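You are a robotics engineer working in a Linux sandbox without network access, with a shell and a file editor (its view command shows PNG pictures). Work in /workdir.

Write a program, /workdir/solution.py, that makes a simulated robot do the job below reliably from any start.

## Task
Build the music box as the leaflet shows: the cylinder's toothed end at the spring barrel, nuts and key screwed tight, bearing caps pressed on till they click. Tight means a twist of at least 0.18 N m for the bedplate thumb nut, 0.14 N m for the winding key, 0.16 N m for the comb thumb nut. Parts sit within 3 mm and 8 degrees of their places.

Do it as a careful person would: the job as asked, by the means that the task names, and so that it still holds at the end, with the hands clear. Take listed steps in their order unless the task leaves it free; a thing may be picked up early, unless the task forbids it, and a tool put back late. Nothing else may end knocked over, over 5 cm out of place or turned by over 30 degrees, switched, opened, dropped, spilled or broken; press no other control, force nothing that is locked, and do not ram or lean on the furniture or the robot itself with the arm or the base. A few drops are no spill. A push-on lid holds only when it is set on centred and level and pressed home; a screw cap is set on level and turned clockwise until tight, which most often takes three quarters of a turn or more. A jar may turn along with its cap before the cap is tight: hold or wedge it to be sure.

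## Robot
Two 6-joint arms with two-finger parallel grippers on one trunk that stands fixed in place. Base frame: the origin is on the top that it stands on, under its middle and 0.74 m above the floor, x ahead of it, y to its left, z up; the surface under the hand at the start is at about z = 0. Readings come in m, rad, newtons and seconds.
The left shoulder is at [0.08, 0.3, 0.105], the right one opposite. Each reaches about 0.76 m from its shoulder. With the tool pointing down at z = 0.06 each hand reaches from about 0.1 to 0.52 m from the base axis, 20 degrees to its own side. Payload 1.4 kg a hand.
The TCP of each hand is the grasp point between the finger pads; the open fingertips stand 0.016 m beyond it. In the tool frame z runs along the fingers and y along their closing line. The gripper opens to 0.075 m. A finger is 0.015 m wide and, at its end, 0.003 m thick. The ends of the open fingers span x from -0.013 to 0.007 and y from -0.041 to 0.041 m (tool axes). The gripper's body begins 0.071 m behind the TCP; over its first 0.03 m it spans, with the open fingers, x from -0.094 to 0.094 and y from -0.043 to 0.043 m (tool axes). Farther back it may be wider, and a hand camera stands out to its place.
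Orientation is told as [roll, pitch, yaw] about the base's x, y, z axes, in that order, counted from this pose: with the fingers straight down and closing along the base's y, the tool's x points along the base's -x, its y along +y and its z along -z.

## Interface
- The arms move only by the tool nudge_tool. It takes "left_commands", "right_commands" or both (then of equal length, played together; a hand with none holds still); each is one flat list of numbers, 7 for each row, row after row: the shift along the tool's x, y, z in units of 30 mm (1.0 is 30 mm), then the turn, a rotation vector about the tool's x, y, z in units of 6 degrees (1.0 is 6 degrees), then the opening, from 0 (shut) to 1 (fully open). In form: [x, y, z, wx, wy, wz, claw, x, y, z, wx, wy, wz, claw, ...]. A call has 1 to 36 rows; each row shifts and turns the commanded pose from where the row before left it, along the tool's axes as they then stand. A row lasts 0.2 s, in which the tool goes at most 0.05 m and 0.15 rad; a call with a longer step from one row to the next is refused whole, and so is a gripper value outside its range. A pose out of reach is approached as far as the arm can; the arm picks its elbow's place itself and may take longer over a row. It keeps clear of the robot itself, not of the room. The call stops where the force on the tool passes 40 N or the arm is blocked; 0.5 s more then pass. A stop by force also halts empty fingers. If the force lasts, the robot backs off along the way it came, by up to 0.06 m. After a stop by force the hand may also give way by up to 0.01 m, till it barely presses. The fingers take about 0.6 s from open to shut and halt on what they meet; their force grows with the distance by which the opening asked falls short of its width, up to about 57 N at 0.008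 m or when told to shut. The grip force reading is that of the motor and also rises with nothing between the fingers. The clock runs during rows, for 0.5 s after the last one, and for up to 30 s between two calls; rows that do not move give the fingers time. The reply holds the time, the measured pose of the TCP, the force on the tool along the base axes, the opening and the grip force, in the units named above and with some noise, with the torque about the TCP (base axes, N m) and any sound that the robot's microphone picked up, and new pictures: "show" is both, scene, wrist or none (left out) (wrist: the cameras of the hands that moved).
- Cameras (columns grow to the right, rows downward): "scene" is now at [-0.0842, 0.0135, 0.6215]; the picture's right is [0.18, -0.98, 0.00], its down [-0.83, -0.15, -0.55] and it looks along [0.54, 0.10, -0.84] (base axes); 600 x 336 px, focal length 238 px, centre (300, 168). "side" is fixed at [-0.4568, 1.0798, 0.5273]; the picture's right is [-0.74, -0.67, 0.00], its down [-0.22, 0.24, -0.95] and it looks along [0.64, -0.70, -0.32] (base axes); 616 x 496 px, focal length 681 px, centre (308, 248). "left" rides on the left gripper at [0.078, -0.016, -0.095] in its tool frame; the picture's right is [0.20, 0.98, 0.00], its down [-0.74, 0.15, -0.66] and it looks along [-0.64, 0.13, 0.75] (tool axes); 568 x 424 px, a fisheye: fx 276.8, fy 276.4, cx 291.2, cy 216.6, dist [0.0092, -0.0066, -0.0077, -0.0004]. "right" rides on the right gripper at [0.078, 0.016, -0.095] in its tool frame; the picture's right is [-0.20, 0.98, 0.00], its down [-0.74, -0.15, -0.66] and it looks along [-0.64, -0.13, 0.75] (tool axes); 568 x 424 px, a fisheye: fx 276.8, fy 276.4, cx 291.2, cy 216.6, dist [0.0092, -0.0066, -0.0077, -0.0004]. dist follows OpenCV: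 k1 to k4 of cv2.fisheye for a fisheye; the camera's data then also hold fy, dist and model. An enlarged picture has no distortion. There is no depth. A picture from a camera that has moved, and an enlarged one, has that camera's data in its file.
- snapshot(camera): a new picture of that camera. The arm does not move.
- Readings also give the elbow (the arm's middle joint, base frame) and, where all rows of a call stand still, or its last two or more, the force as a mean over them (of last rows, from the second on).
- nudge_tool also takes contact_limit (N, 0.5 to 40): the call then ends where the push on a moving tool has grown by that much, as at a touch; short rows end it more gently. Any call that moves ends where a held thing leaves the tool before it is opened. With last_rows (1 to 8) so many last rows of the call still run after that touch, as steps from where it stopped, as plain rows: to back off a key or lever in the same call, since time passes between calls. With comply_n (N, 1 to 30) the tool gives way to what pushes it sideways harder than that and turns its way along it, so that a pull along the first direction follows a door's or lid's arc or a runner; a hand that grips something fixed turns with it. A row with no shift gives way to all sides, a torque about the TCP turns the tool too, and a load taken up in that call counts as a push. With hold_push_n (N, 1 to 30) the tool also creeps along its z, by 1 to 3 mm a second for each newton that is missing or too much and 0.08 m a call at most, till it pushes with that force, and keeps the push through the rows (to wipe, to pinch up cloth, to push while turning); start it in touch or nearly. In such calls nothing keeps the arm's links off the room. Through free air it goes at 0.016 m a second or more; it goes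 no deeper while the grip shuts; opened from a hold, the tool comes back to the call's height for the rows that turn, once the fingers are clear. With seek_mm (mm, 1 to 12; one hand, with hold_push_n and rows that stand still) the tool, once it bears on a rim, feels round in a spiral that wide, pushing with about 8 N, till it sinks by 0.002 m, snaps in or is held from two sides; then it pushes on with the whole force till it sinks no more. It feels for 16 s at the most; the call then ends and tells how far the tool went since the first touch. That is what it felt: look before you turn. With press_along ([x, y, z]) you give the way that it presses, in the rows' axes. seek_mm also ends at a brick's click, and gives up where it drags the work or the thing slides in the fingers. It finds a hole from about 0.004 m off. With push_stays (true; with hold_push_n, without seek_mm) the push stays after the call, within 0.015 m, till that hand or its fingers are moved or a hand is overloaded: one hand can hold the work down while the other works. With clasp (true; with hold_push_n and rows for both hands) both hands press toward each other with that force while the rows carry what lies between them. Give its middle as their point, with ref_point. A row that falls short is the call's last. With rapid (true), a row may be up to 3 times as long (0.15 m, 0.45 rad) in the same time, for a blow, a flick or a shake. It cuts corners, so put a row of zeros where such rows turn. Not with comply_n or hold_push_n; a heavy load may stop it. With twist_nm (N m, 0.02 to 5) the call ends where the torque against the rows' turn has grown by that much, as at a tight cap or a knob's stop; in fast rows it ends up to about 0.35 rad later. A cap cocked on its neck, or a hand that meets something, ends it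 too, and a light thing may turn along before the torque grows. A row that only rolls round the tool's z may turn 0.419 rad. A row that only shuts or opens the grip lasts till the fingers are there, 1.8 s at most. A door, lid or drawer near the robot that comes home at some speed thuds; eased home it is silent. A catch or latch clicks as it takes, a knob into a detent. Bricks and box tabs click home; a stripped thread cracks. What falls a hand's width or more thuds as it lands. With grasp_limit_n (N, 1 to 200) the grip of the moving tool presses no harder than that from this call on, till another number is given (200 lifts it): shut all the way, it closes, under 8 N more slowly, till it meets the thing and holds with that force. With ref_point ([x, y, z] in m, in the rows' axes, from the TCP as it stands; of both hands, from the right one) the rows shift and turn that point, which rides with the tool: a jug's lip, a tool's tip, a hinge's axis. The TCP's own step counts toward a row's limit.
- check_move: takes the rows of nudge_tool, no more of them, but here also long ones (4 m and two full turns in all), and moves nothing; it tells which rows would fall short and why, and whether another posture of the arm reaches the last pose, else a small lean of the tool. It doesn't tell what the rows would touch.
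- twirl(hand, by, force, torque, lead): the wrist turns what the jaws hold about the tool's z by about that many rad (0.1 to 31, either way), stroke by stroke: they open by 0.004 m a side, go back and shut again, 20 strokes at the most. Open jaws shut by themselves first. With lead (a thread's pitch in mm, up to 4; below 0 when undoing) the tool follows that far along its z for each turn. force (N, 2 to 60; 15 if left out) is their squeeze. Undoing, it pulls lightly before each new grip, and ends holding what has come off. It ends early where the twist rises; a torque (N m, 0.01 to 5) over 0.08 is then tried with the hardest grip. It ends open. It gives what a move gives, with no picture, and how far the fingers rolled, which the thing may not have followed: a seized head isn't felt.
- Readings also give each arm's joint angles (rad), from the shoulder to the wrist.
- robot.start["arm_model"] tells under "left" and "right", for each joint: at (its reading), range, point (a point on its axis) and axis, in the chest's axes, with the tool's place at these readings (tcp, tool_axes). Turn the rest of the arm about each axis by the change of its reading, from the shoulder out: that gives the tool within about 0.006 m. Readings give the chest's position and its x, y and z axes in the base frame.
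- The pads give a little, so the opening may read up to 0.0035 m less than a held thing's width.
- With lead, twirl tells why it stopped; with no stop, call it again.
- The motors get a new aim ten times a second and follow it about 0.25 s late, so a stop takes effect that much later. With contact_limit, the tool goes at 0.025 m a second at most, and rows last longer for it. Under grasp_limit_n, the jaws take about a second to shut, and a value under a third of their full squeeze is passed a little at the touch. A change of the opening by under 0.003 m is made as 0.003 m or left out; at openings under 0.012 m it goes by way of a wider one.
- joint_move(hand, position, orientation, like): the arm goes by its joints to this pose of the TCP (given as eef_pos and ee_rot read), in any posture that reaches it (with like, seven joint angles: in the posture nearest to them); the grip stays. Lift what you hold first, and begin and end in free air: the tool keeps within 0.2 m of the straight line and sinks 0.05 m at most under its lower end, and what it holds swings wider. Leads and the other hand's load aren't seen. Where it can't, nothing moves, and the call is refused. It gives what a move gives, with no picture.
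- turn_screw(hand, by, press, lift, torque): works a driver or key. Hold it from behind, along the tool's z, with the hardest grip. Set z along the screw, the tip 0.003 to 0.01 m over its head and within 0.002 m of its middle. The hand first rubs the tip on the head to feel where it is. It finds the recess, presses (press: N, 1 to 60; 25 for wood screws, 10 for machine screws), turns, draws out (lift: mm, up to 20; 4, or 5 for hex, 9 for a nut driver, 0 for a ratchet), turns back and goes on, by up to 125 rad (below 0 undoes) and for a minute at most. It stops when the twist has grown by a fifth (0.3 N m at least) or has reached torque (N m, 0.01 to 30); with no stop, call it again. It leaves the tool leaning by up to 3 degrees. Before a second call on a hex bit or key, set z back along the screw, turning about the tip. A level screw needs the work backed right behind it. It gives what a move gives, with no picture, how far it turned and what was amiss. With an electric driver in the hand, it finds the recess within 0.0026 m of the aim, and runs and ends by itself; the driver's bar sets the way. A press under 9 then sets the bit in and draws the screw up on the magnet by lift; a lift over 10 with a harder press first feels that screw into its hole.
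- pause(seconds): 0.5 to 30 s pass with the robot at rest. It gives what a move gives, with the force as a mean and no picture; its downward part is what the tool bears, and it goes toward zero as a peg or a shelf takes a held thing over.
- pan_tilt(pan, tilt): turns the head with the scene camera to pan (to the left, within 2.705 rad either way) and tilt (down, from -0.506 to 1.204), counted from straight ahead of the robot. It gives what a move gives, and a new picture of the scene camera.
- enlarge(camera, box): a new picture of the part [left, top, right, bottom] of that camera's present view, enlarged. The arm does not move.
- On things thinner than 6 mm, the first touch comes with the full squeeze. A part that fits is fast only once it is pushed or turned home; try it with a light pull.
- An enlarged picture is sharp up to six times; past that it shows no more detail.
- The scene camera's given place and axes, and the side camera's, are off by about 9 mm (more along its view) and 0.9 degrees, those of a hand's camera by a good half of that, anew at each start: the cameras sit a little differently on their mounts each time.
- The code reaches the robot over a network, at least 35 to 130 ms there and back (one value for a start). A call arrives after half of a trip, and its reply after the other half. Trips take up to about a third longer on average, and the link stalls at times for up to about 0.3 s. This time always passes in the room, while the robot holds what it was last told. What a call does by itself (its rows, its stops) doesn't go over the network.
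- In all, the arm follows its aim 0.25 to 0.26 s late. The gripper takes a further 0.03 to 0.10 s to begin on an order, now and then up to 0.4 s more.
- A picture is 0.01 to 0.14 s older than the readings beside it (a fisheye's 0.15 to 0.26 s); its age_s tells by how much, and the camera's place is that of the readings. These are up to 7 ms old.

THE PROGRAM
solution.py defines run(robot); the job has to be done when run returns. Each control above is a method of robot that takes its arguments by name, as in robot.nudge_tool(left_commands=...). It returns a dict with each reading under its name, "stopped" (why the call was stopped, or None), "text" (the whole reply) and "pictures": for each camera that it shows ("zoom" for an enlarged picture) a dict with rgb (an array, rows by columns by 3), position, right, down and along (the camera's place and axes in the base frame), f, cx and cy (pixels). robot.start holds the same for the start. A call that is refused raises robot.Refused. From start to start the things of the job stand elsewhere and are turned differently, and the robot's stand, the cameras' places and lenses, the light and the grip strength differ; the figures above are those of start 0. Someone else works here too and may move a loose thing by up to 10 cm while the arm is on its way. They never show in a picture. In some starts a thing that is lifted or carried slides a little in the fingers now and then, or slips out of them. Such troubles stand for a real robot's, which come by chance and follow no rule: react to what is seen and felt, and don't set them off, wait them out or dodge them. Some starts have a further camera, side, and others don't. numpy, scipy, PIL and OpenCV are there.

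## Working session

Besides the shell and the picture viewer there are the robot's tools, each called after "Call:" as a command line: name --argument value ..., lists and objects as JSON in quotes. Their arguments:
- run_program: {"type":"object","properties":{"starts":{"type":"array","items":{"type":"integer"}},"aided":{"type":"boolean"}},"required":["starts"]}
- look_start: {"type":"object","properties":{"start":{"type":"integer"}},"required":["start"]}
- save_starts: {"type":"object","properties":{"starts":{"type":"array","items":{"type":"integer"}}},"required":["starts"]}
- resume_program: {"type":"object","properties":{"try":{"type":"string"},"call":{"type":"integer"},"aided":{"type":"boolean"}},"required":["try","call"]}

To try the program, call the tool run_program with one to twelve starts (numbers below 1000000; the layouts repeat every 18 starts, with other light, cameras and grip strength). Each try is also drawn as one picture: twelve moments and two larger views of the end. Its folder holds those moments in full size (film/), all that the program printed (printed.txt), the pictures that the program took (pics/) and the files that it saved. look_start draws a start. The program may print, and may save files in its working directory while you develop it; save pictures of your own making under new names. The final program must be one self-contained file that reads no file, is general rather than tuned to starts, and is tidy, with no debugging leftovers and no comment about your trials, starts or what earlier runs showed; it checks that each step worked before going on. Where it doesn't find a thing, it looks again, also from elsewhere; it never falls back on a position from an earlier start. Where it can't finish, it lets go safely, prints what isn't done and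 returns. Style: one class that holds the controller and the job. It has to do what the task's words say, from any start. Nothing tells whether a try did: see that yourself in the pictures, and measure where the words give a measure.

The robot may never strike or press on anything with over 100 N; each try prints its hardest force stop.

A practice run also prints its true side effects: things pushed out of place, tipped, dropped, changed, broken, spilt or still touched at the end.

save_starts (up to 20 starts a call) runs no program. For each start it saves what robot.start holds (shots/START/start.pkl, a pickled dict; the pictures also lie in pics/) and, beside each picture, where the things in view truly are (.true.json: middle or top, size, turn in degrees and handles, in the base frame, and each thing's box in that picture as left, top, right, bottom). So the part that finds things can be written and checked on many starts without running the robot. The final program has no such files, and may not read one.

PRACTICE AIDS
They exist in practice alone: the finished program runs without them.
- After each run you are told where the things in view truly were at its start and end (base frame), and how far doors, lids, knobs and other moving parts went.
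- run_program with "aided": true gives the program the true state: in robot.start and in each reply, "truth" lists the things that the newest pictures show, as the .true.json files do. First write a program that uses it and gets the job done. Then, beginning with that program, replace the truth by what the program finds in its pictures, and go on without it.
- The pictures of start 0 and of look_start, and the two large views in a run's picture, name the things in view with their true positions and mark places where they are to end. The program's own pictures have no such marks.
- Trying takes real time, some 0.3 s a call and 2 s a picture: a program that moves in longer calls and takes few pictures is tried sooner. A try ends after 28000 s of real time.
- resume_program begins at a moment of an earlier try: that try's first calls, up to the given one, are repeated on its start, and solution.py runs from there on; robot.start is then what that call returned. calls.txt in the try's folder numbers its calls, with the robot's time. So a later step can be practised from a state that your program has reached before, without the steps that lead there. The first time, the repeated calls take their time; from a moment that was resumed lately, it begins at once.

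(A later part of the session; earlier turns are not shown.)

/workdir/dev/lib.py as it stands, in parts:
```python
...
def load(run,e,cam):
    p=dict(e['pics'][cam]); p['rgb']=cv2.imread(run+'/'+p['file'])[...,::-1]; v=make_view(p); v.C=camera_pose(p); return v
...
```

Call:
run_program --starts '[541,542,543,545,547,548,549,550,551,553,555,557]'

```text
start 541: the program ran to its end; ended at 1724 s after 1105 calls; force stops 0; side effects: none; picture: runs/046_start541/film.png
truly, at the start (base frame, m): bedplate middle [0.47, 0.185, 0.026], turned -90.0 degrees; spring barrel middle [0.357, 0.214, 0.012], turned -37.0 degrees; pinned cylinder middle [0.602, -0.415, 0.018], turned 150.0 degrees; steel comb middle [0.379, -0.365, 0.006], turned -16.0 degrees; governor middle [0.4, -0.509, 0.024], turned 58.0 degrees; governor fan middle [0.399, -0.435, 0.007], turned -154.0 degrees; large bell middle [0.237, 0.03, 0.013], turned -16.0 degrees; middle bell middle [0.244, -0.421, 0.013], turned 1.0 degrees; small bell middle [0.255, -0.164, 0.013], turned -24.0 degrees; bedplate thumb nut middle [0.306, 0.08, 0.009], turned 108.0 degrees; bedplate thumb nut middle [0.269, 0.126, 0.009], turned 83.0 degrees; winding key middle [0.078, -0.01, 0.007], turned 98.0 degrees; bearing cap middle [0.2, 0.145, 0.008], turned 24.0 degrees; bearing cap middle [0.372, 0.316, 0.008], turned 85.0 degrees; comb thumb nut middle [0.455, -0.431, 0.009], turned 52.0 degrees; comb thumb nut middle [0.536, -0.512, 0.009], turned 25.0 degrees
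truly, at the end (base frame, m): bedplate middle [0.429, -0.103, 0.055], turned -72.0 degrees; spring barrel middle [0.423, 0.001, 0.046], turned 162.0 degrees; pinned cylinder middle [0.442, -0.1, 0.058], turned -72.0 degrees; steel comb middle [0.404, -0.112, 0.063], turned -71.0 degrees; governor middle [0.486, -0.19, 0.058], turned 108.0 degrees; governor fan middle [0.486, -0.19, 0.071], turned 108.0 degrees; large bell middle [0.237, 0.03, 0.013], turned -16.0 degrees; middle bell middle [0.244, -0.421, 0.013], turned 1.0 degrees; small bell middle [0.255, -0.164, 0.013], turned -24.0 degrees; bedplate thumb nut middle [0.362, -0.019, 0.043], turned 100.0 degrees; bedplate thumb nut middle [0.426, -0.209, 0.043], turned -122.0 degrees; winding key middle [0.423, 0.001, 0.074], turned 69.0 degrees; bearing cap middle [0.421, -0.037, 0.077], turned 107.0 degrees; bearing cap middle [0.462, -0.162, 0.076], turned -72.0 degrees; comb thumb nut middle [0.382, -0.08, 0.078], turned 94.0 degrees; comb thumb nut middle [0.406, -0.15, 0.078], turned 153.0 degrees
Stopped: the key would not go home
Not done: cap, key, large bell, middle bell, small bell

start 542: the program ran to its end; ended at 1435 s after 995 calls; force stops 0; side effects: none; picture: runs/046_start542/film.png
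truly, at the start (base frame, m): bedplate middle [0.466, 0.588, 0.026], turned -89.0 degrees; spring barrel middle [0.36, 0.69, 0.012], turned 152.0 degrees; pinned cylinder middle [0.538, -0.002, 0.018], turned -99.0 degrees; steel comb middle [0.231, 0.108, 0.006], turned 84.0 degrees; governor middle [0.42, -0.018, 0.024], turned -27.0 degrees; governor fan middle [0.274, -0.048, 0.007], turned 111.0 degrees; large bell middle [0.436, -0.137, 0.013], turned 30.0 degrees; middle bell middle [0.125, -0.037, 0.013], turned 169.0 degrees; small bell middle [0.629, -0.151, 0.013], turned -136.0 degrees; bedplate thumb nut middle [0.26, 0.46, 0.009], turned 62.0 degrees; bedplate thumb nut middle [0.32, 0.464, 0.009], turned -122.0 degrees; winding key middle [0.233, 0.554, 0.007], turned 4.0 degrees; bearing cap middle [0.314, 0.528, 0.008], turned -3.0 degrees; bearing cap middle [0.229, 0.716, 0.008], turned 23.0 degrees; comb thumb nut middle [0.476, 0.085, 0.009], turned 112.0 degrees; comb thumb nut middle [0.346, -0.231, 0.009], turned 65.0 degrees
truly, at the end (base frame, m): bedplate middle [0.376, 0.281, 0.055], turned -90.0 degrees; spring barrel middle [0.403, 0.381, 0.046], turned 92.0 degrees; pinned cylinder middle [0.389, 0.28, 0.058], turned -90.0 degrees; steel comb middle [0.349, 0.281, 0.063], turned -90.0 degrees; governor middle [0.402, 0.18, 0.058], turned -90.0 degrees; governor fan middle [0.402, 0.18, 0.071], turned 150.0 degrees; large bell middle [0.463, 0.342, 0.088], turned 82.0 degrees; middle bell middle [0.462, 0.28, 0.088], turned -90.0 degrees; small bell middle [0.462, 0.224, 0.088], turned -81.0 degrees; bedplate thumb nut middle [0.338, 0.18, 0.043], turned -16.0 degrees; bedplate thumb nut middle [0.338, 0.38, 0.043], turned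 -141.0 degrees; winding key middle [0.403, 0.382, 0.073], turned 63.0 degrees; bearing cap middle [0.389, 0.215, 0.076], turned -91.0 degrees; bearing cap middle [0.389, 0.347, 0.076], turned -91.0 degrees; comb thumb nut middle [0.339, 0.318, 0.078], turned 145.0 degrees; comb thumb nut middle [0.339, 0.244, 0.078], turned -70.0 degrees
The music box is built.

start 543: the program ran to its end; ended at 1548 s after 1079 calls; force stops 0; side effects: none; picture: runs/046_start543/film.png
truly, at the start (base frame, m): bedplate middle [0.478, 0.664, 0.026], turned 85.0 degrees; spring barrel middle [0.34, 0.728, 0.012], turned 69.0 degrees; pinned cylinder middle [0.491, -0.028, 0.018], turned -92.0 degrees; steel comb middle [0.418, 0.039, 0.006], turned 101.0 degrees; governor middle [0.354, 0.057, 0.024], turned -127.0 degrees; governor fan middle [0.394, -0.17, 0.007], turned -153.0 degrees; large bell middle [0.172, 0.257, 0.013], turned 174.0 degrees; middle bell middle [0.661, -0.065, 0.013], turned 33.0 degrees; small bell middle [0.226, 0.035, 0.013], turned -111.0 degrees; bedplate thumb nut middle [0.309, 0.554, 0.009], turned 13.0 degrees; bedplate thumb nut middle [0.292, 0.492, 0.009], turned 7.0 degrees; winding key middle [0.229, 0.52, 0.007], turned -142.0 degrees; bearing cap middle [0.196, 0.446, 0.008], turned -113.0 degrees; bearing cap middle [0.252, 0.632, 0.008], turned -126.0 degrees; comb thumb nut middle [0.297, -0.048, 0.009], turned -22.0 degrees; comb thumb nut middle [0.495, -0.156, 0.009], turned 173.0 degrees
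truly, at the end (base frame, m): bedplate middle [0.374, 0.279, 0.055], turned -90.0 degrees; spring barrel middle [0.4, 0.38, 0.046], turned -124.0 degrees; pinned cylinder middle [0.387, 0.279, 0.058], turned -90.0 degrees; steel comb middle [0.347, 0.28, 0.063], turned -90.0 degrees; governor middle [0.401, 0.178, 0.058], turned 90.0 degrees; governor fan middle [0.4, 0.178, 0.071], turned -90.0 degrees; large bell middle [0.461, 0.341, 0.088], turned -112.0 degrees; middle bell middle [0.461, 0.28, 0.088], turned 96.0 degrees; small bell middle [0.462, 0.224, 0.088], turned -82.0 degrees; bedplate thumb nut middle [0.338, 0.18, 0.043], turned 85.0 degrees; bedplate thumb nut middle [0.337, 0.38, 0.043], turned -22.0 degrees; winding key middle [0.401, 0.38, 0.073], turned 61.0 degrees; bearing cap middle [0.387, 0.345, 0.076], turned 90.0 degrees; bearing cap middle [0.387, 0.213, 0.076], turned -90.0 degrees; comb thumb nut middle [0.337, 0.316, 0.078], turned -180.0 degrees; comb thumb nut middle [0.337, 0.242, 0.078], turned 65.0 degrees
The music box is built.

start 545: the program ran to its end; ended at 1527 s after 1042 calls; force stops 1, the hardest at 40 N; side effects: none; picture: runs/046_start545/film.png
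truly, at the start (base frame, m): bedplate middle [0.456, 0.663, 0.026], turned -85.0 degrees; spring barrel middle [0.31, 0.808, 0.012], turned -128.0 degrees; pinned cylinder middle [0.5, 0.035, 0.018], turned -146.0 degrees; steel comb middle [0.551, -0.145, 0.006], turned 139.0 degrees; governor middle [0.382, 0.086, 0.024], turned 85.0 degrees; governor fan middle [0.357, -0.183, 0.007], turned -60.0 degrees; large bell middle [0.22, 0.057, 0.013], turned 143.0 degrees; middle bell middle [0.291, -0.033, 0.013], turned -125.0 degrees; small bell middle [0.193, 0.142, 0.013], turned 93.0 degrees; bedplate thumb nut middle [0.349, 0.563, 0.009], turned 118.0 degrees; bedplate thumb nut middle [0.336, 0.514, 0.009], turned 174.0 degrees; winding key middle [0.23, 0.535, 0.007], turned 124.0 degrees; bearing cap middle [0.1, 0.527, 0.008], turned 93.0 degrees; bearing cap middle [0.227, 0.708, 0.008], turned -100.0 degrees; comb thumb nut middle [0.307, 0.057, 0.009], turned 30.0 degrees; comb thumb nut middle [0.441, -0.053, 0.009], turned 64.0 degrees
truly, at the end (base frame, m): bedplate middle [0.375, 0.33, 0.055], turned -90.0 degrees; spring barrel middle [0.403, 0.432, 0.046], turned -135.0 degrees; pinned cylinder middle [0.389, 0.33, 0.058], turned -90.0 degrees; steel comb middle [0.348, 0.33, 0.063], turned -90.0 degrees; governor middle [0.403, 0.229, 0.058], turned 90.0 degrees; governor fan middle [0.403, 0.228, 0.071], turned 16.0 degrees; large bell middle [0.462, 0.392, 0.088], turned -165.0 degrees; middle bell middle [0.462, 0.33, 0.088], turned -33.0 degrees; small bell middle [0.462, 0.274, 0.088], turned -93.0 degrees; bedplate thumb nut middle [0.338, 0.23, 0.043], turned 36.0 degrees; bedplate thumb nut middle [0.338, 0.43, 0.043], turned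 177.0 degrees; winding key middle [0.403, 0.431, 0.073], turned 60.0 degrees; bearing cap middle [0.389, 0.396, 0.076], turned -90.0 degrees; bearing cap middle [0.388, 0.264, 0.076], turned 89.0 degrees; comb thumb nut middle [0.339, 0.367, 0.078], turned -137.0 degrees; comb thumb nut middle [0.338, 0.293, 0.078], turned 14.0 degrees
The music box is built.

start 547: the program ran to its end; ended at 1518 s after 924 calls; force stops 0; side effects: none; picture: runs/046_start547/film.png
truly, at the start (base frame, m): bedplate middle [0.602, 0.324, 0.026], turned -177.0 degrees; spring barrel middle [0.452, 0.454, 0.012], turned -5.0 degrees; pinned cylinder middle [0.57, -0.272, 0.018], turned 114.0 degrees; steel comb middle [0.209, 0.026, 0.006], turned 74.0 degrees; governor middle [0.439, -0.509, 0.024], turned -34.0 degrees; governor fan middle [0.327, -0.427, 0.007], turned 59.0 degrees; large bell middle [0.31, -0.225, 0.013], turned 105.0 degrees; middle bell middle [0.443, -0.247, 0.013], turned -140.0 degrees; small bell middle [0.353, -0.504, 0.013], turned -176.0 degrees; bedplate thumb nut middle [0.354, 0.229, 0.009], turned 62.0 degrees; bedplate thumb nut middle [0.279, 0.342, 0.009], turned -135.0 degrees; winding key middle [0.259, 0.202, 0.007], turned 27.0 degrees; bearing cap middle [0.364, 0.169, 0.008], turned 74.0 degrees; bearing cap middle [0.41, 0.268, 0.008], turned 24.0 degrees; comb thumb nut middle [0.396, -0.31, 0.009], turned -138.0 degrees; comb thumb nut middle [0.465, -0.408, 0.009], turned -44.0 degrees
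truly, at the end (base frame, m): bedplate middle [0.374, -0.021, 0.055], turned -90.0 degrees; spring barrel middle [0.4, 0.08, 0.046], turned 147.0 degrees; pinned cylinder middle [0.387, -0.02, 0.058], turned -90.0 degrees; steel comb middle [0.347, -0.021, 0.063], turned -90.0 degrees; governor middle [0.4, -0.122, 0.058], turned 0.0 degrees; governor fan middle [0.401, -0.122, 0.071], turned 105.0 degrees; large bell middle [0.462, 0.042, 0.088], turned 132.0 degrees; middle bell middle [0.462, -0.019, 0.088], turned -117.0 degrees; small bell middle [0.462, -0.076, 0.088], turned -115.0 degrees; bedplate thumb nut middle [0.338, 0.08, 0.043], turned 19.0 degrees; bedplate thumb nut middle [0.338, -0.12, 0.043], turned 86.0 degrees; winding key middle [0.401, 0.08, 0.073], turned 75.0 degrees; bearing cap middle [0.387, 0.045, 0.076], turned 91.0 degrees; bearing cap middle [0.387, -0.087, 0.076], turned -91.0 degrees; comb thumb nut middle [0.337, 0.016, 0.078], turned 120.0 degrees; comb thumb nut middle [0.337, -0.058, 0.078], turned -149.0 degrees
The music box is built.

start 548: the program ran to its end; ended at 1453 s after 944 calls; force stops 0; side effects: none; picture: runs/046_start548/film.png
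truly, at the start (base frame, m): bedplate middle [0.383, 0.711, 0.026], turned 93.0 degrees; spring barrel middle [0.181, 0.799, 0.012], turned -66.0 degrees; pinned cylinder middle [0.377, 0.07, 0.018], turned -80.0 degrees; steel comb middle [0.537, -0.026, 0.006], turned -51.0 degrees; governor middle [0.147, 0.265, 0.024], turned -101.0 degrees; governor fan middle [0.238, -0.134, 0.007], turned -123.0 degrees; large bell middle [0.294, -0.033, 0.013], turned 14.0 degrees; middle bell middle [0.233, 0.123, 0.013], turned 78.0 degrees; small bell middle [0.296, 0.036, 0.013], turned -18.0 degrees; bedplate thumb nut middle [0.33, 0.519, 0.009], turned -120.0 degrees; bedplate thumb nut middle [0.283, 0.63, 0.009], turned 68.0 degrees; winding key middle [-0.007, 0.459, 0.007], turned 8.0 degrees; bearing cap middle [0.117, 0.495, 0.008], turned 137.0 degrees; bearing cap middle [0.24, 0.759, 0.008], turned 17.0 degrees; comb thumb nut middle [0.444, -0.004, 0.009], turned 73.0 degrees; comb thumb nut middle [0.245, -0.184, 0.009], turned 73.0 degrees
truly, at the end (base frame, m): bedplate middle [0.277, 0.331, 0.055], turned -90.0 degrees; spring barrel middle [0.304, 0.433, 0.046], turned 99.0 degrees; pinned cylinder middle [0.289, 0.332, 0.058], turned -90.0 degrees; steel comb middle [0.25, 0.332, 0.063], turned -90.0 degrees; governor middle [0.303, 0.231, 0.058], turned -90.0 degrees; governor fan middle [0.303, 0.231, 0.071], turned -44.0 degrees; large bell middle [0.362, 0.392, 0.088], turned 88.0 degrees; middle bell middle [0.362, 0.33, 0.088], turned 102.0 degrees; small bell middle [0.362, 0.275, 0.088], turned 25.0 degrees; bedplate thumb nut middle [0.239, 0.43, 0.043], turned -79.0 degrees; bedplate thumb nut middle [0.238, 0.23, 0.043], turned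 118.0 degrees; winding key middle [0.304, 0.432, 0.073], turned 60.0 degrees; bearing cap middle [0.29, 0.397, 0.076], turned -89.0 degrees; bearing cap middle [0.289, 0.265, 0.076], turned -90.0 degrees; comb thumb nut middle [0.24, 0.368, 0.078], turned -129.0 degrees; comb thumb nut middle [0.24, 0.294, 0.078], turned -180.0 degrees
The music box is built.

start 549: the program ran to its end; ended at 1529 s after 928 calls; force stops 0; side effects: none; picture: runs/046_start549/film.png
truly, at the start (base frame, m): bedplate middle [0.453, 0.291, 0.026], turned -87.0 degrees; spring barrel middle [0.331, 0.438, 0.012], turned 23.0 degrees; pinned cylinder middle [0.625, -0.335, 0.018], turned -161.0 degrees; steel comb middle [0.421, -0.263, 0.006], turned -76.0 degrees; governor middle [0.45, -0.42, 0.024], turned 179.0 degrees; governor fan middle [0.301, -0.241, 0.007], turned -153.0 degrees; large bell middle [0.517, -0.507, 0.013], turned 15.0 degrees; middle bell middle [0.237, -0.005, 0.013], turned 45.0 degrees; small bell middle [0.499, -0.288, 0.013], turned 23.0 degrees; bedplate thumb nut middle [0.332, 0.162, 0.009], turned -97.0 degrees; bedplate thumb nut middle [0.287, 0.294, 0.009], turned 112.0 degrees; winding key middle [0.156, 0.171, 0.007], turned 24.0 degrees; bearing cap middle [0.218, 0.184, 0.008], turned -119.0 degrees; bearing cap middle [0.232, 0.253, 0.008], turned 107.0 degrees; comb thumb nut middle [0.522, -0.368, 0.009], turned 66.0 degrees; comb thumb nut middle [0.319, -0.436, 0.009], turned 150.0 degrees
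truly, at the end (base frame, m): bedplate middle [0.374, -0.019, 0.055], turned -90.0 degrees; spring barrel middle [0.4, 0.082, 0.046], turned -21.0 degrees; pinned cylinder middle [0.387, -0.019, 0.058], turned -90.0 degrees; steel comb middle [0.347, -0.019, 0.063], turned -90.0 degrees; governor middle [0.4, -0.119, 0.058], turned 0.0 degrees; governor fan middle [0.4, -0.119, 0.071], turned 105.0 degrees; large bell middle [0.462, 0.043, 0.088], turned 81.0 degrees; middle bell middle [0.462, -0.019, 0.088], turned 9.0 degrees; small bell middle [0.462, -0.075, 0.088], turned 48.0 degrees; bedplate thumb nut middle [0.337, 0.08, 0.043], turned -115.0 degrees; bedplate thumb nut middle [0.338, -0.12, 0.043], turned -8.0 degrees; winding key middle [0.401, 0.082, 0.073], turned -107.0 degrees; bearing cap middle [0.387, 0.047, 0.076], turned -89.0 degrees; bearing cap middle [0.387, -0.085, 0.076], turned 89.0 degrees; comb thumb nut middle [0.337, -0.056, 0.078], turned 95.0 degrees; comb thumb nut middle [0.337, 0.018, 0.078], turned -133.0 degrees
The music box is built.

start 550: the program ran to its end; ended at 1621 s after 981 calls; force stops 0; side effects: none; picture: runs/046_start550/film.png
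truly, at the start (base frame, m): bedplate middle [0.42, 0.235, 0.026], turned -90.0 degrees; spring barrel middle [0.237, 0.283, 0.012], turned -107.0 degrees; pinned cylinder middle [0.387, -0.27, 0.018], turned 11.0 degrees; steel comb middle [0.567, -0.518, 0.006], turned -130.0 degrees; governor middle [0.254, -0.254, 0.024], turned 174.0 degrees; governor fan middle [0.316, -0.346, 0.007], turned 149.0 degrees; large bell middle [0.111, -0.148, 0.013], turned -29.0 degrees; middle bell middle [0.355, -0.453, 0.013], turned 106.0 degrees; small bell middle [0.183, -0.319, 0.013], turned 101.0 degrees; bedplate thumb nut middle [0.314, 0.153, 0.009], turned -11.0 degrees; bedplate thumb nut middle [0.313, 0.245, 0.009], turned -92.0 degrees; winding key middle [0.167, 0.089, 0.007], turned 45.0 degrees; bearing cap middle [0.267, 0.148, 0.008], turned 20.0 degrees; bearing cap middle [0.153, 0.21, 0.008], turned 117.0 degrees; comb thumb nut middle [0.464, -0.38, 0.009], turned 18.0 degrees; comb thumb nut middle [0.13, -0.436, 0.009], turned -96.0 degrees
truly, at the end (base frame, m): bedplate middle [0.324, -0.069, 0.055], turned -90.0 degrees; spring barrel middle [0.351, 0.032, 0.046], turned -91.0 degrees; pinned cylinder middle [0.338, -0.069, 0.058], turned -90.0 degrees; steel comb middle [0.297, -0.068, 0.063], turned -90.0 degrees; governor middle [0.351, -0.169, 0.058], turned 0.0 degrees; governor fan middle [0.35, -0.17, 0.071], turned 89.0 degrees; large bell middle [0.412, -0.008, 0.088], turned 27.0 degrees; middle bell middle [0.412, -0.07, 0.088], turned 149.0 degrees; small bell middle [0.412, -0.126, 0.088], turned -47.0 degrees; bedplate thumb nut middle [0.288, -0.17, 0.043], turned -92.0 degrees; bedplate thumb nut middle [0.288, 0.03,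 0.043], turned -153.0 degrees; winding key middle [0.351, 0.032, 0.073], turned -126.0 degrees; bearing cap middle [0.337, -0.003, 0.076], turned -91.0 degrees; bearing cap middle [0.337, -0.135, 0.076], turned 91.0 degrees; comb thumb nut middle [0.287, -0.032, 0.078], turned 63.0 degrees; comb thumb nut middle [0.287, -0.106, 0.078], turned 28.0 degrees
The music box is built.

start 551: the program ran to its end; ended at 1482 s after 1004 calls; force stops 0; side effects: none; picture: runs/046_start551/film.png
truly, at the start (base frame, m): bedplate middle [0.47, 0.485, 0.026], turned -90.0 degrees; spring barrel middle [0.338, 0.59, 0.012], turned -177.0 degrees; pinned cylinder middle [0.487, -0.116, 0.018], turned -99.0 degrees; steel comb middle [0.389, -0.32, 0.006], turned -98.0 degrees; governor middle [0.286, -0.016, 0.024], turned 61.0 degrees; governor fan middle [0.502, -0.007, 0.007], turned 132.0 degrees; large bell middle [0.198, -0.185, 0.013], turned 132.0 degrees; middle bell middle [0.217, -0.072, 0.013], turned 42.0 degrees; small bell middle [0.409, -0.181, 0.013], turned 21.0 degrees; bedplate thumb nut middle [0.362, 0.406, 0.009], turned -132.0 degrees; bedplate thumb nut middle [0.306, 0.395, 0.009], turned 73.0 degrees; winding key middle [0.193, 0.324, 0.007], turned 169.0 degrees; bearing cap middle [0.262, 0.487, 0.008], turned 133.0 degrees; bearing cap middle [0.219, 0.442, 0.008], turned -180.0 degrees; comb thumb nut middle [0.362, -0.008, 0.009], turned 0.0 degrees; comb thumb nut middle [0.286, -0.121, 0.009], turned 71.0 degrees
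truly, at the end (base frame, m): bedplate middle [0.374, 0.181, 0.055], turned -90.0 degrees; spring barrel middle [0.401, 0.282, 0.046], turned -35.0 degrees; pinned cylinder middle [0.387, 0.182, 0.058], turned -90.0 degrees; steel comb middle [0.348, 0.182, 0.063], turned -89.0 degrees; governor middle [0.401, 0.08, 0.058], turned 90.0 degrees; governor fan middle [0.4, 0.079, 0.071], turned 180.0 degrees; large bell middle [0.462, 0.243, 0.088], turned -170.0 degrees; middle bell middle [0.462, 0.18, 0.088], turned 95.0 degrees; small bell middle [0.463, 0.124, 0.088], turned 66.0 degrees; bedplate thumb nut middle [0.338, 0.08, 0.043], turned 147.0 degrees; bedplate thumb nut middle [0.338, 0.28, 0.043], turned 30.0 degrees; winding key middle [0.401, 0.282, 0.073], turned -91.0 degrees; bearing cap middle [0.387, 0.247, 0.076], turned -90.0 degrees; bearing cap middle [0.387, 0.115, 0.076], turned 90.0 degrees; comb thumb nut middle [0.337, 0.218, 0.078], turned 43.0 degrees; comb thumb nut middle [0.337, 0.144, 0.078], turned -83.0 degrees
The music box is built.

start 553: the program ran to its end; ended at 1666 s after 1083 calls; force stops 0; side effects: none; picture: runs/046_start553/film.png
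truly, at the start (base frame, m): bedplate middle [0.47, 0.385, 0.026], turned -90.0 degrees; spring barrel middle [0.325, 0.488, 0.012], turned -151.0 degrees; pinned cylinder middle [0.495, -0.203, 0.018], turned -83.0 degrees; steel comb middle [0.388, -0.162, 0.006], turned -110.0 degrees; governor middle [0.208, -0.264, 0.024], turned 76.0 degrees; governor fan middle [0.156, 0.028, 0.007], turned -105.0 degrees; large bell middle [0.313, -0.282, 0.013], turned -112.0 degrees; middle bell middle [0.593, -0.409, 0.013], turned -107.0 degrees; small bell middle [0.228, 0.009, 0.013], turned 158.0 degrees; bedplate thumb nut middle [0.358, 0.271, 0.009], turned 93.0 degrees; bedplate thumb nut middle [0.291, 0.421, 0.009], turned -2.0 degrees; winding key middle [0.269, 0.277, 0.007], turned -102.0 degrees; bearing cap middle [0.216, 0.346, 0.008], turned -38.0 degrees; bearing cap middle [0.171, 0.442, 0.008], turned -92.0 degrees; comb thumb nut middle [0.411, -0.312, 0.009], turned 144.0 degrees; comb thumb nut middle [0.409, -0.422, 0.009], turned 104.0 degrees
truly, at the end (base frame, m): bedplate middle [0.375, 0.079, 0.055], turned -90.0 degrees; spring barrel middle [0.402, 0.18, 0.046], turned 156.0 degrees; pinned cylinder middle [0.388, 0.079, 0.058], turned -90.0 degrees; steel comb middle [0.348, 0.078, 0.063], turned -90.0 degrees; governor middle [0.402, -0.021, 0.058], turned 90.0 degrees; governor fan middle [0.402, -0.021, 0.071], turned -165.0 degrees; large bell middle [0.462, 0.142, 0.088], turned 139.0 degrees; middle bell middle [0.462, 0.08, 0.088], turned -46.0 degrees; small bell middle [0.462, 0.023, 0.088], turned -173.0 degrees; bedplate thumb nut middle [0.338, 0.18, 0.043], turned 67.0 degrees; bedplate thumb nut middle [0.338, -0.02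, 0.043], turned -98.0 degrees; winding key middle [0.402, 0.18, 0.073], turned -108.0 degrees; bearing cap middle [0.388, 0.013, 0.076], turned -92.0 degrees; bearing cap middle [0.388, 0.145, 0.076], turned 90.0 degrees; comb thumb nut middle [0.338, 0.116, 0.078], turned -156.0 degrees; comb thumb nut middle [0.338, 0.042, 0.078], turned 12.0 degrees
The music box is built.

start 555: the program ran to its end; ended at 1488 s after 966 calls; force stops 0; side effects: none; picture: runs/046_start555/film.png
truly, at the start (base frame, m): bedplate middle [0.524, 0.659, 0.026], turned 67.0 degrees; spring barrel middle [0.288, 0.628, 0.012], turned -107.0 degrees; pinned cylinder middle [0.488, 0.018, 0.018], turned 4.0 degrees; steel comb middle [0.228, -0.116, 0.006], turned 108.0 degrees; governor middle [0.302, -0.111, 0.024], turned 72.0 degrees; governor fan middle [0.112, 0.018, 0.007], turned 33.0 degrees; large bell middle [0.232, 0.42, 0.013], turned -175.0 degrees; middle bell middle [0.365, 0.024, 0.013], turned -5.0 degrees; small bell middle [0.268, 0.058, 0.013], turned 22.0 degrees; bedplate thumb nut middle [0.349, 0.476, 0.009], turned 86.0 degrees; bedplate thumb nut middle [0.357, 0.569, 0.009], turned -97.0 degrees; winding key middle [0.14, 0.507, 0.007], turned 119.0 degrees; bearing cap middle [0.261, 0.521, 0.008], turned 93.0 degrees; bearing cap middle [0.351, 0.699, 0.008], turned 149.0 degrees; comb thumb nut middle [0.437, -0.057, 0.009], turned 176.0 degrees; comb thumb nut middle [0.48, -0.156, 0.009], turned 92.0 degrees
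truly, at the end (base frame, m): bedplate middle [0.374, 0.279, 0.055], turned -90.0 degrees; spring barrel middle [0.401, 0.379, 0.046], turned -159.0 degrees; pinned cylinder middle [0.387, 0.28, 0.058], turned -90.0 degrees; steel comb middle [0.347, 0.279, 0.063], turned -90.0 degrees; governor middle [0.4, 0.178, 0.058], turned 0.0 degrees; governor fan middle [0.4, 0.179, 0.071], turned -136.0 degrees; large bell middle [0.462, 0.342, 0.088], turned 121.0 degrees; middle bell middle [0.461, 0.28, 0.088], turned 18.0 degrees; small bell middle [0.462, 0.224, 0.088], turned 52.0 degrees; bedplate thumb nut middle [0.338, 0.38, 0.043], turned 89.0 degrees; bedplate thumb nut middle [0.337, 0.18, 0.043], turned 2.0 degrees; winding key middle [0.402, 0.38, 0.073], turned -78.0 degrees; bearing cap middle [0.387, 0.345, 0.076], turned -91.0 degrees; bearing cap middle [0.387, 0.213, 0.076], turned 89.0 degrees; comb thumb nut middle [0.337, 0.316, 0.078], turned -117.0 degrees; comb thumb nut middle [0.337, 0.242, 0.078], turned 1.0 degrees
The music box is built.

start 557: the program ran to its end; ended at 1399 s after 1010 calls; force stops 0; side effects: none; picture: runs/046_start557/film.png
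truly, at the start (base frame, m): bedplate middle [0.453, 0.679, 0.026], turned -101.0 degrees; spring barrel middle [0.131, 0.602, 0.012], turned -154.0 degrees; pinned cylinder middle [0.391, 0.026, 0.018], turned -77.0 degrees; steel comb middle [0.085, 0.141, 0.006], turned -45.0 degrees; governor middle [0.219, 0.038, 0.024], turned -22.0 degrees; governor fan middle [0.206, -0.047, 0.007], turned 179.0 degrees; large bell middle [0.119, -0.037, 0.013], turned 146.0 degrees; middle bell middle [0.372, -0.174, 0.013], turned -40.0 degrees; small bell middle [0.296, -0.069, 0.013], turned -24.0 degrees; bedplate thumb nut middle [0.381, 0.472, 0.009], turned 129.0 degrees; bedplate thumb nut middle [0.301, 0.605, 0.009], turned -114.0 degrees; winding key middle [0.098, 0.457, 0.007], turned -157.0 degrees; bearing cap middle [0.262, 0.656, 0.008], turned -173.0 degrees; bearing cap middle [0.102, 0.726, 0.008], turned -151.0 degrees; comb thumb nut middle [0.197, -0.094, 0.009], turned -120.0 degrees; comb thumb nut middle [0.259, -0.165, 0.009], turned 146.0 degrees
truly, at the end (base frame, m): bedplate middle [0.275, 0.28, 0.055], turned -90.0 degrees; spring barrel middle [0.302, 0.38, 0.046], turned -93.0 degrees; pinned cylinder middle [0.288, 0.28, 0.058], turned -90.0 degrees; steel comb middle [0.248, 0.281, 0.063], turned -90.0 degrees; governor middle [0.301, 0.179, 0.058], turned 0.0 degrees; governor fan middle [0.301, 0.18, 0.071], turned -179.0 degrees; large bell middle [0.361, 0.341, 0.088], turned -110.0 degrees; middle bell middle [0.361, 0.28, 0.088], turned 21.0 degrees; small bell middle [0.362, 0.224, 0.088], turned 18.0 degrees; bedplate thumb nut middle [0.238, 0.38, 0.043], turned 53.0 degrees; bedplate thumb nut middle [0.237, 0.18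, 0.043], turned -4.0 degrees; winding key middle [0.302, 0.381, 0.073], turned 73.0 degrees; bearing cap middle [0.288, 0.346, 0.076], turned 92.0 degrees; bearing cap middle [0.288, 0.214, 0.076], turned -90.0 degrees; comb thumb nut middle [0.238, 0.317, 0.078], turned -135.0 degrees; comb thumb nut middle [0.238, 0.243, 0.078], turned 179.0 degrees
The music box is built.
```

```bash
cd /workdir; cp -r src dev/src_c11a
python3 -W ignore dev/brief.py 046 | cut -c1-420
```

```text
046_start541 1724s 
    0 bedplate@48 58s: miss:bedplate:0.28@61
    4 cap@289 48s: catch@307
    5 cap@325 89s: relay@339
    12 key@678 539s: relay@691 relay@711 catch@740 HEARD:pop@812 miss:base:0.20@815 miss:key:0.06@815 sitsNone@815 SCREWFALSE@815 miss:base:0.10@817 miss:bedplate:0.23@817 miss:base:0.14@817 miss:bedplate:0.27@817 ..155
046_start542 1435s 
    4 cap@362 55s: miss:cap:0.00@364 found:l0.86,z0.72,up1.@370 found:l0.84,z0.72,up1.@370 FAIL:take@370
    5 cap@412 53s: catch@436
    8 comb nut@564 190s: relay@580
    12 key@737 155s: relay@749
    13 large bell@836 43s: miss:bedplate:1.00@852 miss:bedplate:1.00@857 miss:bedplate:1.00@862
    14 middle bell@870 54s: catch@896
    15 small bell@915 102s: relay@930 catch@972
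046_start543 1548s 
    8 comb nut@651 203s: relay@664
    11 fan@810 73s: relay@824
    12 key@860 154s: relay@872
    14 middle bell@984 81s: relay@1000
046_start545 1528s 
    0 bedplate@85 69s: LEFT@97 found:s0.52,z2.59,up1.@102
    6 comb@401 89s: relay@416
    7 comb nut@461 186s: catch@488
    10 barrel@676 41s: miss:bedplate:1.00@703 miss:barrel:0.00@703 sitsNone@703 inspTrue@705
    11 fan@705 76s: catch@730 catch@751
    12 key@768 196s: relay@781 relay@802
    14 middle bell@921 68s: STOP@929 FAIL:take@932 miss:middle_bell:0.24@934 found:l0.66,z1.3,up1.@940 FAIL:take@940
    15 small bell@984 66s: found:s0.64,z1.3,up1.@989 LEFT@999 FAIL:insert@1001 found:s0.66,z1.3,up1.@1015
046_start547 1518s 
    0 bedplate@53 84s: relay@70 reach@77 reach@106
    4 cap@305 54s: catch@327
    6 comb@381 66s: relay@395
    12 key@703 199s: relay@718 relay@738
046_start548 1453s 
    1 bedplate nut@135 160s: reach@136 FAIL:take@138
    3 cylinder@294 38s: miss:cylinder:0.64@296 found:l0.52,z1.84,up1.@306 FAIL:take@306
    6 comb@393 64s: relay@407
    9 governor@616 78s: reach@623 FAIL:take@626 reach@632 FAIL:take@635 reach@641 FAIL:take@644 reach@651 reach@653
    12 key@725 200s: relay@737 relay@758
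046_start549 1529s 
    2 bedplate nut@181 192s: catch@209
    12 key@685 187s: relay@700
    14 middle bell@838 76s: catch@856 catch@880
046_start550 1621s 
    0 bedplate@69 96s: catch@112
    1 bedplate nut@141 218s: miss:bedplate_nut:0.00@145 FAIL:take@153 found:s0.71,z0.9,up1.@161
    12 key@755 232s: relay@770 relay@789
046_start551 1482s 
    6 comb@454 77s: relay@467
    12 key@749 219s: relay@764 catch@806 catch@823
046_start553 1666s 
    6 comb@468 64s: catch@491 reach@512
    12 key@800 217s: relay@811 relay@832
    13 large bell@922 82s: relay@936
    14 middle bell@977 55s: reach@1014
    15 small bell@1017 89s: catch@1053 miss:bedplate:0.96@1056
046_start555 1488s 
    0 bedplate@139 86s: catch@174 miss:bedplate:0.42@177
    8 comb nut@562 216s: relay@575
    12 key@767 192s: relay@779 catch@815
046_start557 1399s 
    12 key@691 276s: miss:key:0.21@693 found:l0.57,z1.3,up1.@698 FAIL:take@698 found:l0.56,z0.69,up-0.@817 relay@829
```

View /workdir/runs/046_start541/film.png

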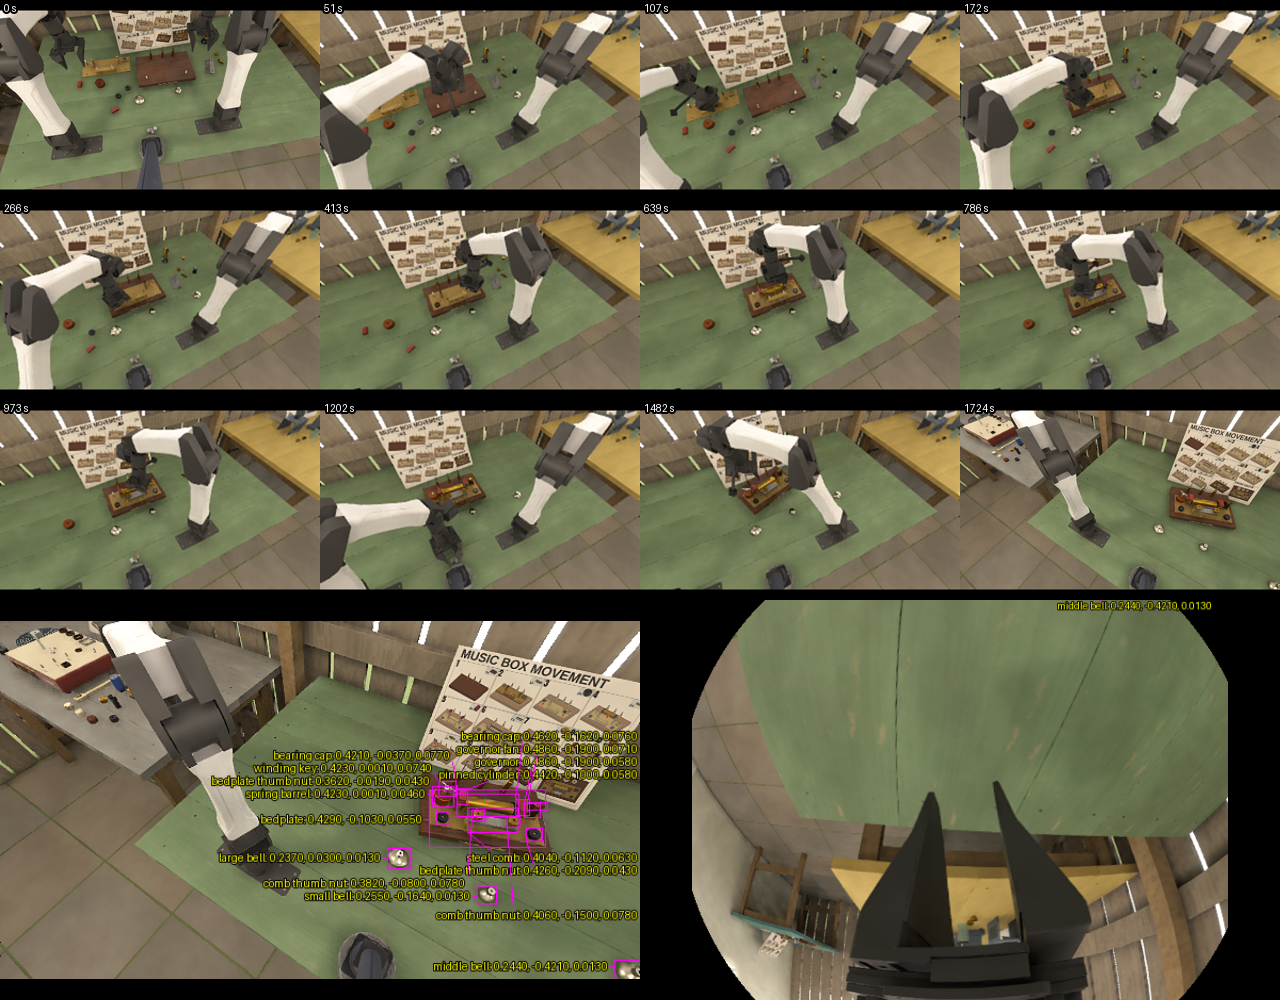

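```bash
cd /workdir; awk -F'[][]' '$2>=752 && $2<=822' runs/046_start541/trace.txt | cut -c1-170; python3 - <<'E'
import pickle,numpy as np
np.set_printoptions(precision=3,suppress=True,linewidth=200)
L={e['n']:e for e in pickle.load(open('/workdir/runs/046_start541/log.pkl','rb'))}
for n in range(795,816):
    e=L[n]
    if 'right_eef_pos' in e: print(n,e['name'],e['rows'],{k:v for k,v in e['kw'].items() if k not in('like','position','orientation')},'%.0f'%e['clock'],*[np.array(e[h+k]) for h in ('right',) for k in ('_eef_pos','_ee_rot','_wrist_force','_grip_width')], e['stopped'])
E
```

```text
[752]   settle 2 calls 0.6 [ 0.3 -0.   0.9]
[754]   see r base#0 0.96 n188 s0.9 [-0.2  0.4  0.   2.4 -0.1  0.4]
[754]   see r bedplate#1 0.91 n80 s0.8 [-0.1  0.  -0.2 -0.6  0.2  0.3]
[754]   see r key#7 0.68 n120 s0.2 [-0.   0.   0.   1.1  1.5 -0.8]
[754]   settle 0 calls 1.0 [ 0.6 -0.3  1.5]
[754] line_up True
[757]   bear 3: 3.1 [4.  3.  1.6]
[757] lower True [ 0.6 -0.  18.5  7.2 -1.2 33.2] -> [ 0.6  0.2  3.1  7.3 -2.6  2.5] [4.  3.  1.6]
[758]   bear 0: 3.2 [ 1.1  0.1 -3.7]
[761]   see r base#0 0.97 n195 s1.0 [ 0.7  0.1  0.5  2.7 -2.7 -0.2]
[761]   see r bedplate#1 0.98 n67 s0.6 [-0.1  0.  -0.2 -0.7  0.3  0.4]
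[761]   see r key#7 0.74 n267 s2.2 [  0.3   0.2  -3.  -17.5 -12.  -11.9]
[761] sits True [0.01 0.19 3.31] [-14. -10.]
[763]   see r base#0 0.96 n189 s0.8 [ 0.5  0.6  0.2  1.1 -1.5  0.9]
[763]   see r bedplate#1 0.86 n56 s0.5 [-0.  -0.  -0.1 -0.8  0.1  0.1]
[763]   see r key#7 0.69 n271 s1.0 [-0.3  0.2 -0.3  5.2  6.1 14.9]
[763] sits True [-0.12 -0.05  3.07] [-11.  -7.]
[763]   settle 0 calls 0.1 [-0.4  0.4  0.6]
[766]   settle 2 calls 0.2 [ 0.1  0.4 -0.4]
[768]   roll True tz 0.09
[772]   see r base#0 0.92 n133 s1.3 [ 0.8  1.5  0.2  3.7 -3.4  1.3]
[772]   see r bedplate#1 0.95 n69 s0.6 [ 0.1 -0.1 -0.  -0.8 -0.1 -0.2]
[772]   see r key#7 0.73 n224 s1.3 [ -0.3   0.5   0.1  11.4  -3.  -24.7]
[772] sits True [-0.33 -0.2   3.08] [-5. -8.]
[772]   settle 0 calls 0.5 [ 1.4  0.3 -0.5]
[776]   settle 3 calls 0.8 [-0.  -0.   1.6]
[778]   roll True tz 0.07
[782]   see r base#0 0.94 n126 s1.2 [ 1.3  0.2  0.2  2.7 -2.8 -1.6]
[782]   see r bedplate#1 0.97 n64 s0.6 [ 0.  -0.1 -0.  -0.8  0.1 -0.1]
[782]   see r key#7 0.81 n229 s2.6 [ -0.3   0.5  -0.3  10.7   5.3 343.1]
[782] sits True [-0.56 -0.29  2.57] [ 2. -6.]
[782]   settle 0 calls inf [ 2.  -2.  -2.7]
[786]   settle 3 calls 1.3 [-1.7 -1.3 -2.6]
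[788]   roll True tz 0.08
[792]   see r base#0 0.92 n133 s1.0 [ 0.7  1.1  0.2  3.1 -2.8  0.9]
[792]   see r bedplate#1 0.98 n65 s0.5 [ 0.  -0.1 -0.  -0.8 -0.  -0.2]
[792]   see r key#7 0.82 n227 s2.4 [ -0.2   0.5  -0.8   6.5   1.4 327.5]
[792] sits True [-0.76 -0.36  1.98] [ 7. -4.]
[792]   settle 0 calls inf [ 3.9 -4.3 -1.1]
[796]   settle 3 calls 6.6 [ 1.3 -0.9 13.1]
[798]   roll True tz 0.09
[802]   see r base#0 0.88 n124 s2.8 [ 2.4 -1.  -0.1  2.8 -3.  -7.1]
[802]   see r bedplate#1 1.00 n61 s0.7 [ 0.1 -0.1 -0.1 -0.7  0.2 -1.1]
[802]   see r key#7 0.25 n231 s0.7 [ 0.2 -0.1 -0.5 -3.4  0.5 27.2]
[802] sits True [-0.71 -0.2   1.37] [ 5. -4.]
[805]   settle 3 calls 0.6 [-1.7 -0.2  2.3]
[809]   settle 3 calls 7.6 [ 4.4  0.2 15.1]
[811]   roll True tz 0.03
[812] TEXT heard: pop
[815]   MISS right base#0 share 0.20 n 126
[815]   see r bedplate#1 0.41 n49 s0.2 [ 0.3  0.   0.   0.3 -0.7  0.3]
[815]   MISS right key#7 share 0.06 n 78
[815] sits None [-0.71 -0.2   0.87] [ 5. -4.]
[815] SCREW False rise 0.87
[815] ADVANCE key clock 1397
[817]   MISS right base#0 share 0.10 n 223
[817]   MISS right bedplate#1 share 0.23 n 72
[817]   MISS right base#0 share 0.14 n 227
[817]   MISS right bedplate#1 share 0.27 n 67
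[817]   MISS right base#0 share 0.10 n 225
[817]   MISS right bedplate#1 share 0.28 n 66
[817]   see r key#7 0.35 n204 s2.5 [ -5.3 -19.3   4.4   1.5 -36.9 -30.4]
[817] sits True [ 0.27 -0.4   5.12] [  6. -40.]
[817] INSPECT True fitted
[817] SCREW False rise 5.12
[817] ADVANCE key clock 1403
[819]   MISS right base#0 share 0.16 n 229
[819]   MISS right bedplate#1 share 0.23 n 100
[819]   MISS right base#0 share 0.14 n 230
[819]   MISS right bedplate#1 share 0.20 n 98
[819]   MISS right base#0 share 0.14 n 230
[819]   MISS right bedplate#1 share 0.19 n 98
[819]   see r key#7 0.40 n182 s1.5 [ -0.6  -1.7   2.1  21.7  69.6 150.3]
[819] sits True [-0.63 -0.14  2.82] [24. 67.]
[819] INSPECT True fitted
[819] SCREW False rise 2.82
[819] ADVANCE key clock 1407
[821]   MISS right base#0 share 0.16 n 229
[821]   MISS right bedplate#1 share 0.22 n 91
[821]   MISS right base#0 share 0.13 n 232
[821]   MISS right bedplate#1 share 0.20 n 96
[821]   MISS right base#0 share 0.16 n 231
[821]   MISS right bedplate#1 share 0.21 n 97
[821]   see r key#7 0.31 n198 s0.8 [ -1.8  -0.7   4.  -11.3   9.6   7.7]
[821] sits True [-0.67 -0.27  4.69] [-6.  7.]
[821] INSPECT True fitted
[821] SCREW False rise 4.69
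[821] ADVANCE key clock 1412
795 nudge_tool 2 {'show': 'none'} 1365 [ 0.401 -0.018  0.103] [ 0.009 -0.285 -0.208] [ 1.1  0.7 16.5] 0.0276 None
796 nudge_tool 2 {'show': 'none'} 1366 [ 0.4   -0.018  0.103] [ 0.012 -0.283 -0.194] [ 0.9 -0.6 17.1] 0.0276 None
797 nudge_tool 2 {'show': 'none'} 1367 [ 0.403 -0.012  0.104] [ 0.044 -0.286 -0.192] [ 0.4 -0.8 15.9] 0.0 None
798 nudge_tool 3 {'show': 'none', 'twist_nm': 0.25, 'rapid': True} 1368 [ 0.403 -0.013  0.104] [ 0.042 -0.269 -0.567] [-5.3 -5.8  6.8] 0.0 None
799 nudge_tool 2 {'show': 'none'} 1369 [ 0.407 -0.007  0.102] [ 0.061 -0.27  -0.611] [-2.4 -2.4  6.8] 0.0279 None
800 nudge_tool 3 {'show': 'none'} 1371 [ 0.406 -0.007  0.103] [ 0.028 -0.265 -0.567] [-5.8 -6.9 -2.8] 0.0279 None
801 nudge_tool 12 {'show': 'wrist', 'rapid': True} 1374 [ 0.393 -0.02   0.103] [ 0.045 -0.23   2.114] [-7.6 -8.1 -1.6] 0.0279 None
803 nudge_tool 4 {'show': 'none'} 1376 [ 0.394 -0.021  0.104] [ 0.043 -0.251  2.105] [ 2.5  3.1 -0.1] 0.0279 None
804 nudge_tool 2 {'show': 'none'} 1377 [ 0.395 -0.022  0.106] [ 0.038 -0.253  2.103] [3.7 5.5 0.4] 0.0276 None
805 nudge_tool 2 {'show': 'none'} 1378 [ 0.406 -0.021  0.112] [-0.019 -0.239  2.12 ] [ 2.3  3.4 -0.2] 0.028 None
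806 nudge_tool 3 {'show': 'none'} 1379 [ 0.412 -0.02   0.106] [-0.075 -0.228  2.124] [5.3 4.7 7.2] 0.028 None
807 nudge_tool 4 {'show': 'none'} 1381 [ 0.411 -0.02   0.104] [-0.068 -0.23   2.12 ] [-4.4 -4.4  9.5] 0.0279 None
808 nudge_tool 2 {'show': 'none'} 1382 [ 0.411 -0.02   0.104] [-0.063 -0.23   2.135] [-3.7 -5.1 10.1] 0.0279 None
809 nudge_tool 2 {'show': 'none'} 1383 [ 0.411 -0.02   0.103] [-0.061 -0.23   2.139] [-1.8 -3.2 11.9] 0.0279 None
810 nudge_tool 2 {'show': 'none'} 1384 [ 0.399 -0.026  0.103] [-0.005 -0.239  2.13 ] [-1.3 -2.9 13.7] 0.0 None
811 nudge_tool 9 {'show': 'none', 'twist_nm': 0.25, 'rapid': True} 1387 [ 0.394 -0.029  0.085] [-0.072 -0.262 -0.525] [-5.5 -7.9 -0.8] 0.0 None
812 nudge_tool 2 {'show': 'none'} 1393 [ 0.391 -0.033  0.087] [-0.096 -0.279 -0.499] [1.  0.2 2.9] 0.0125 None
813 nudge_tool 3 {'show': 'none'} 1394 [ 0.39  -0.031  0.088] [-0.127 -0.262 -0.485] [ -8.4 -10.4  -6.8] 0.0125 None
814 nudge_tool 12 {'show': 'wrist', 'rapid': True} 1397 [ 0.395 -0.04   0.101] [ 0.093 -0.222  2.066] [-6.9 -9.6 -1.1] 0.0279 None
```

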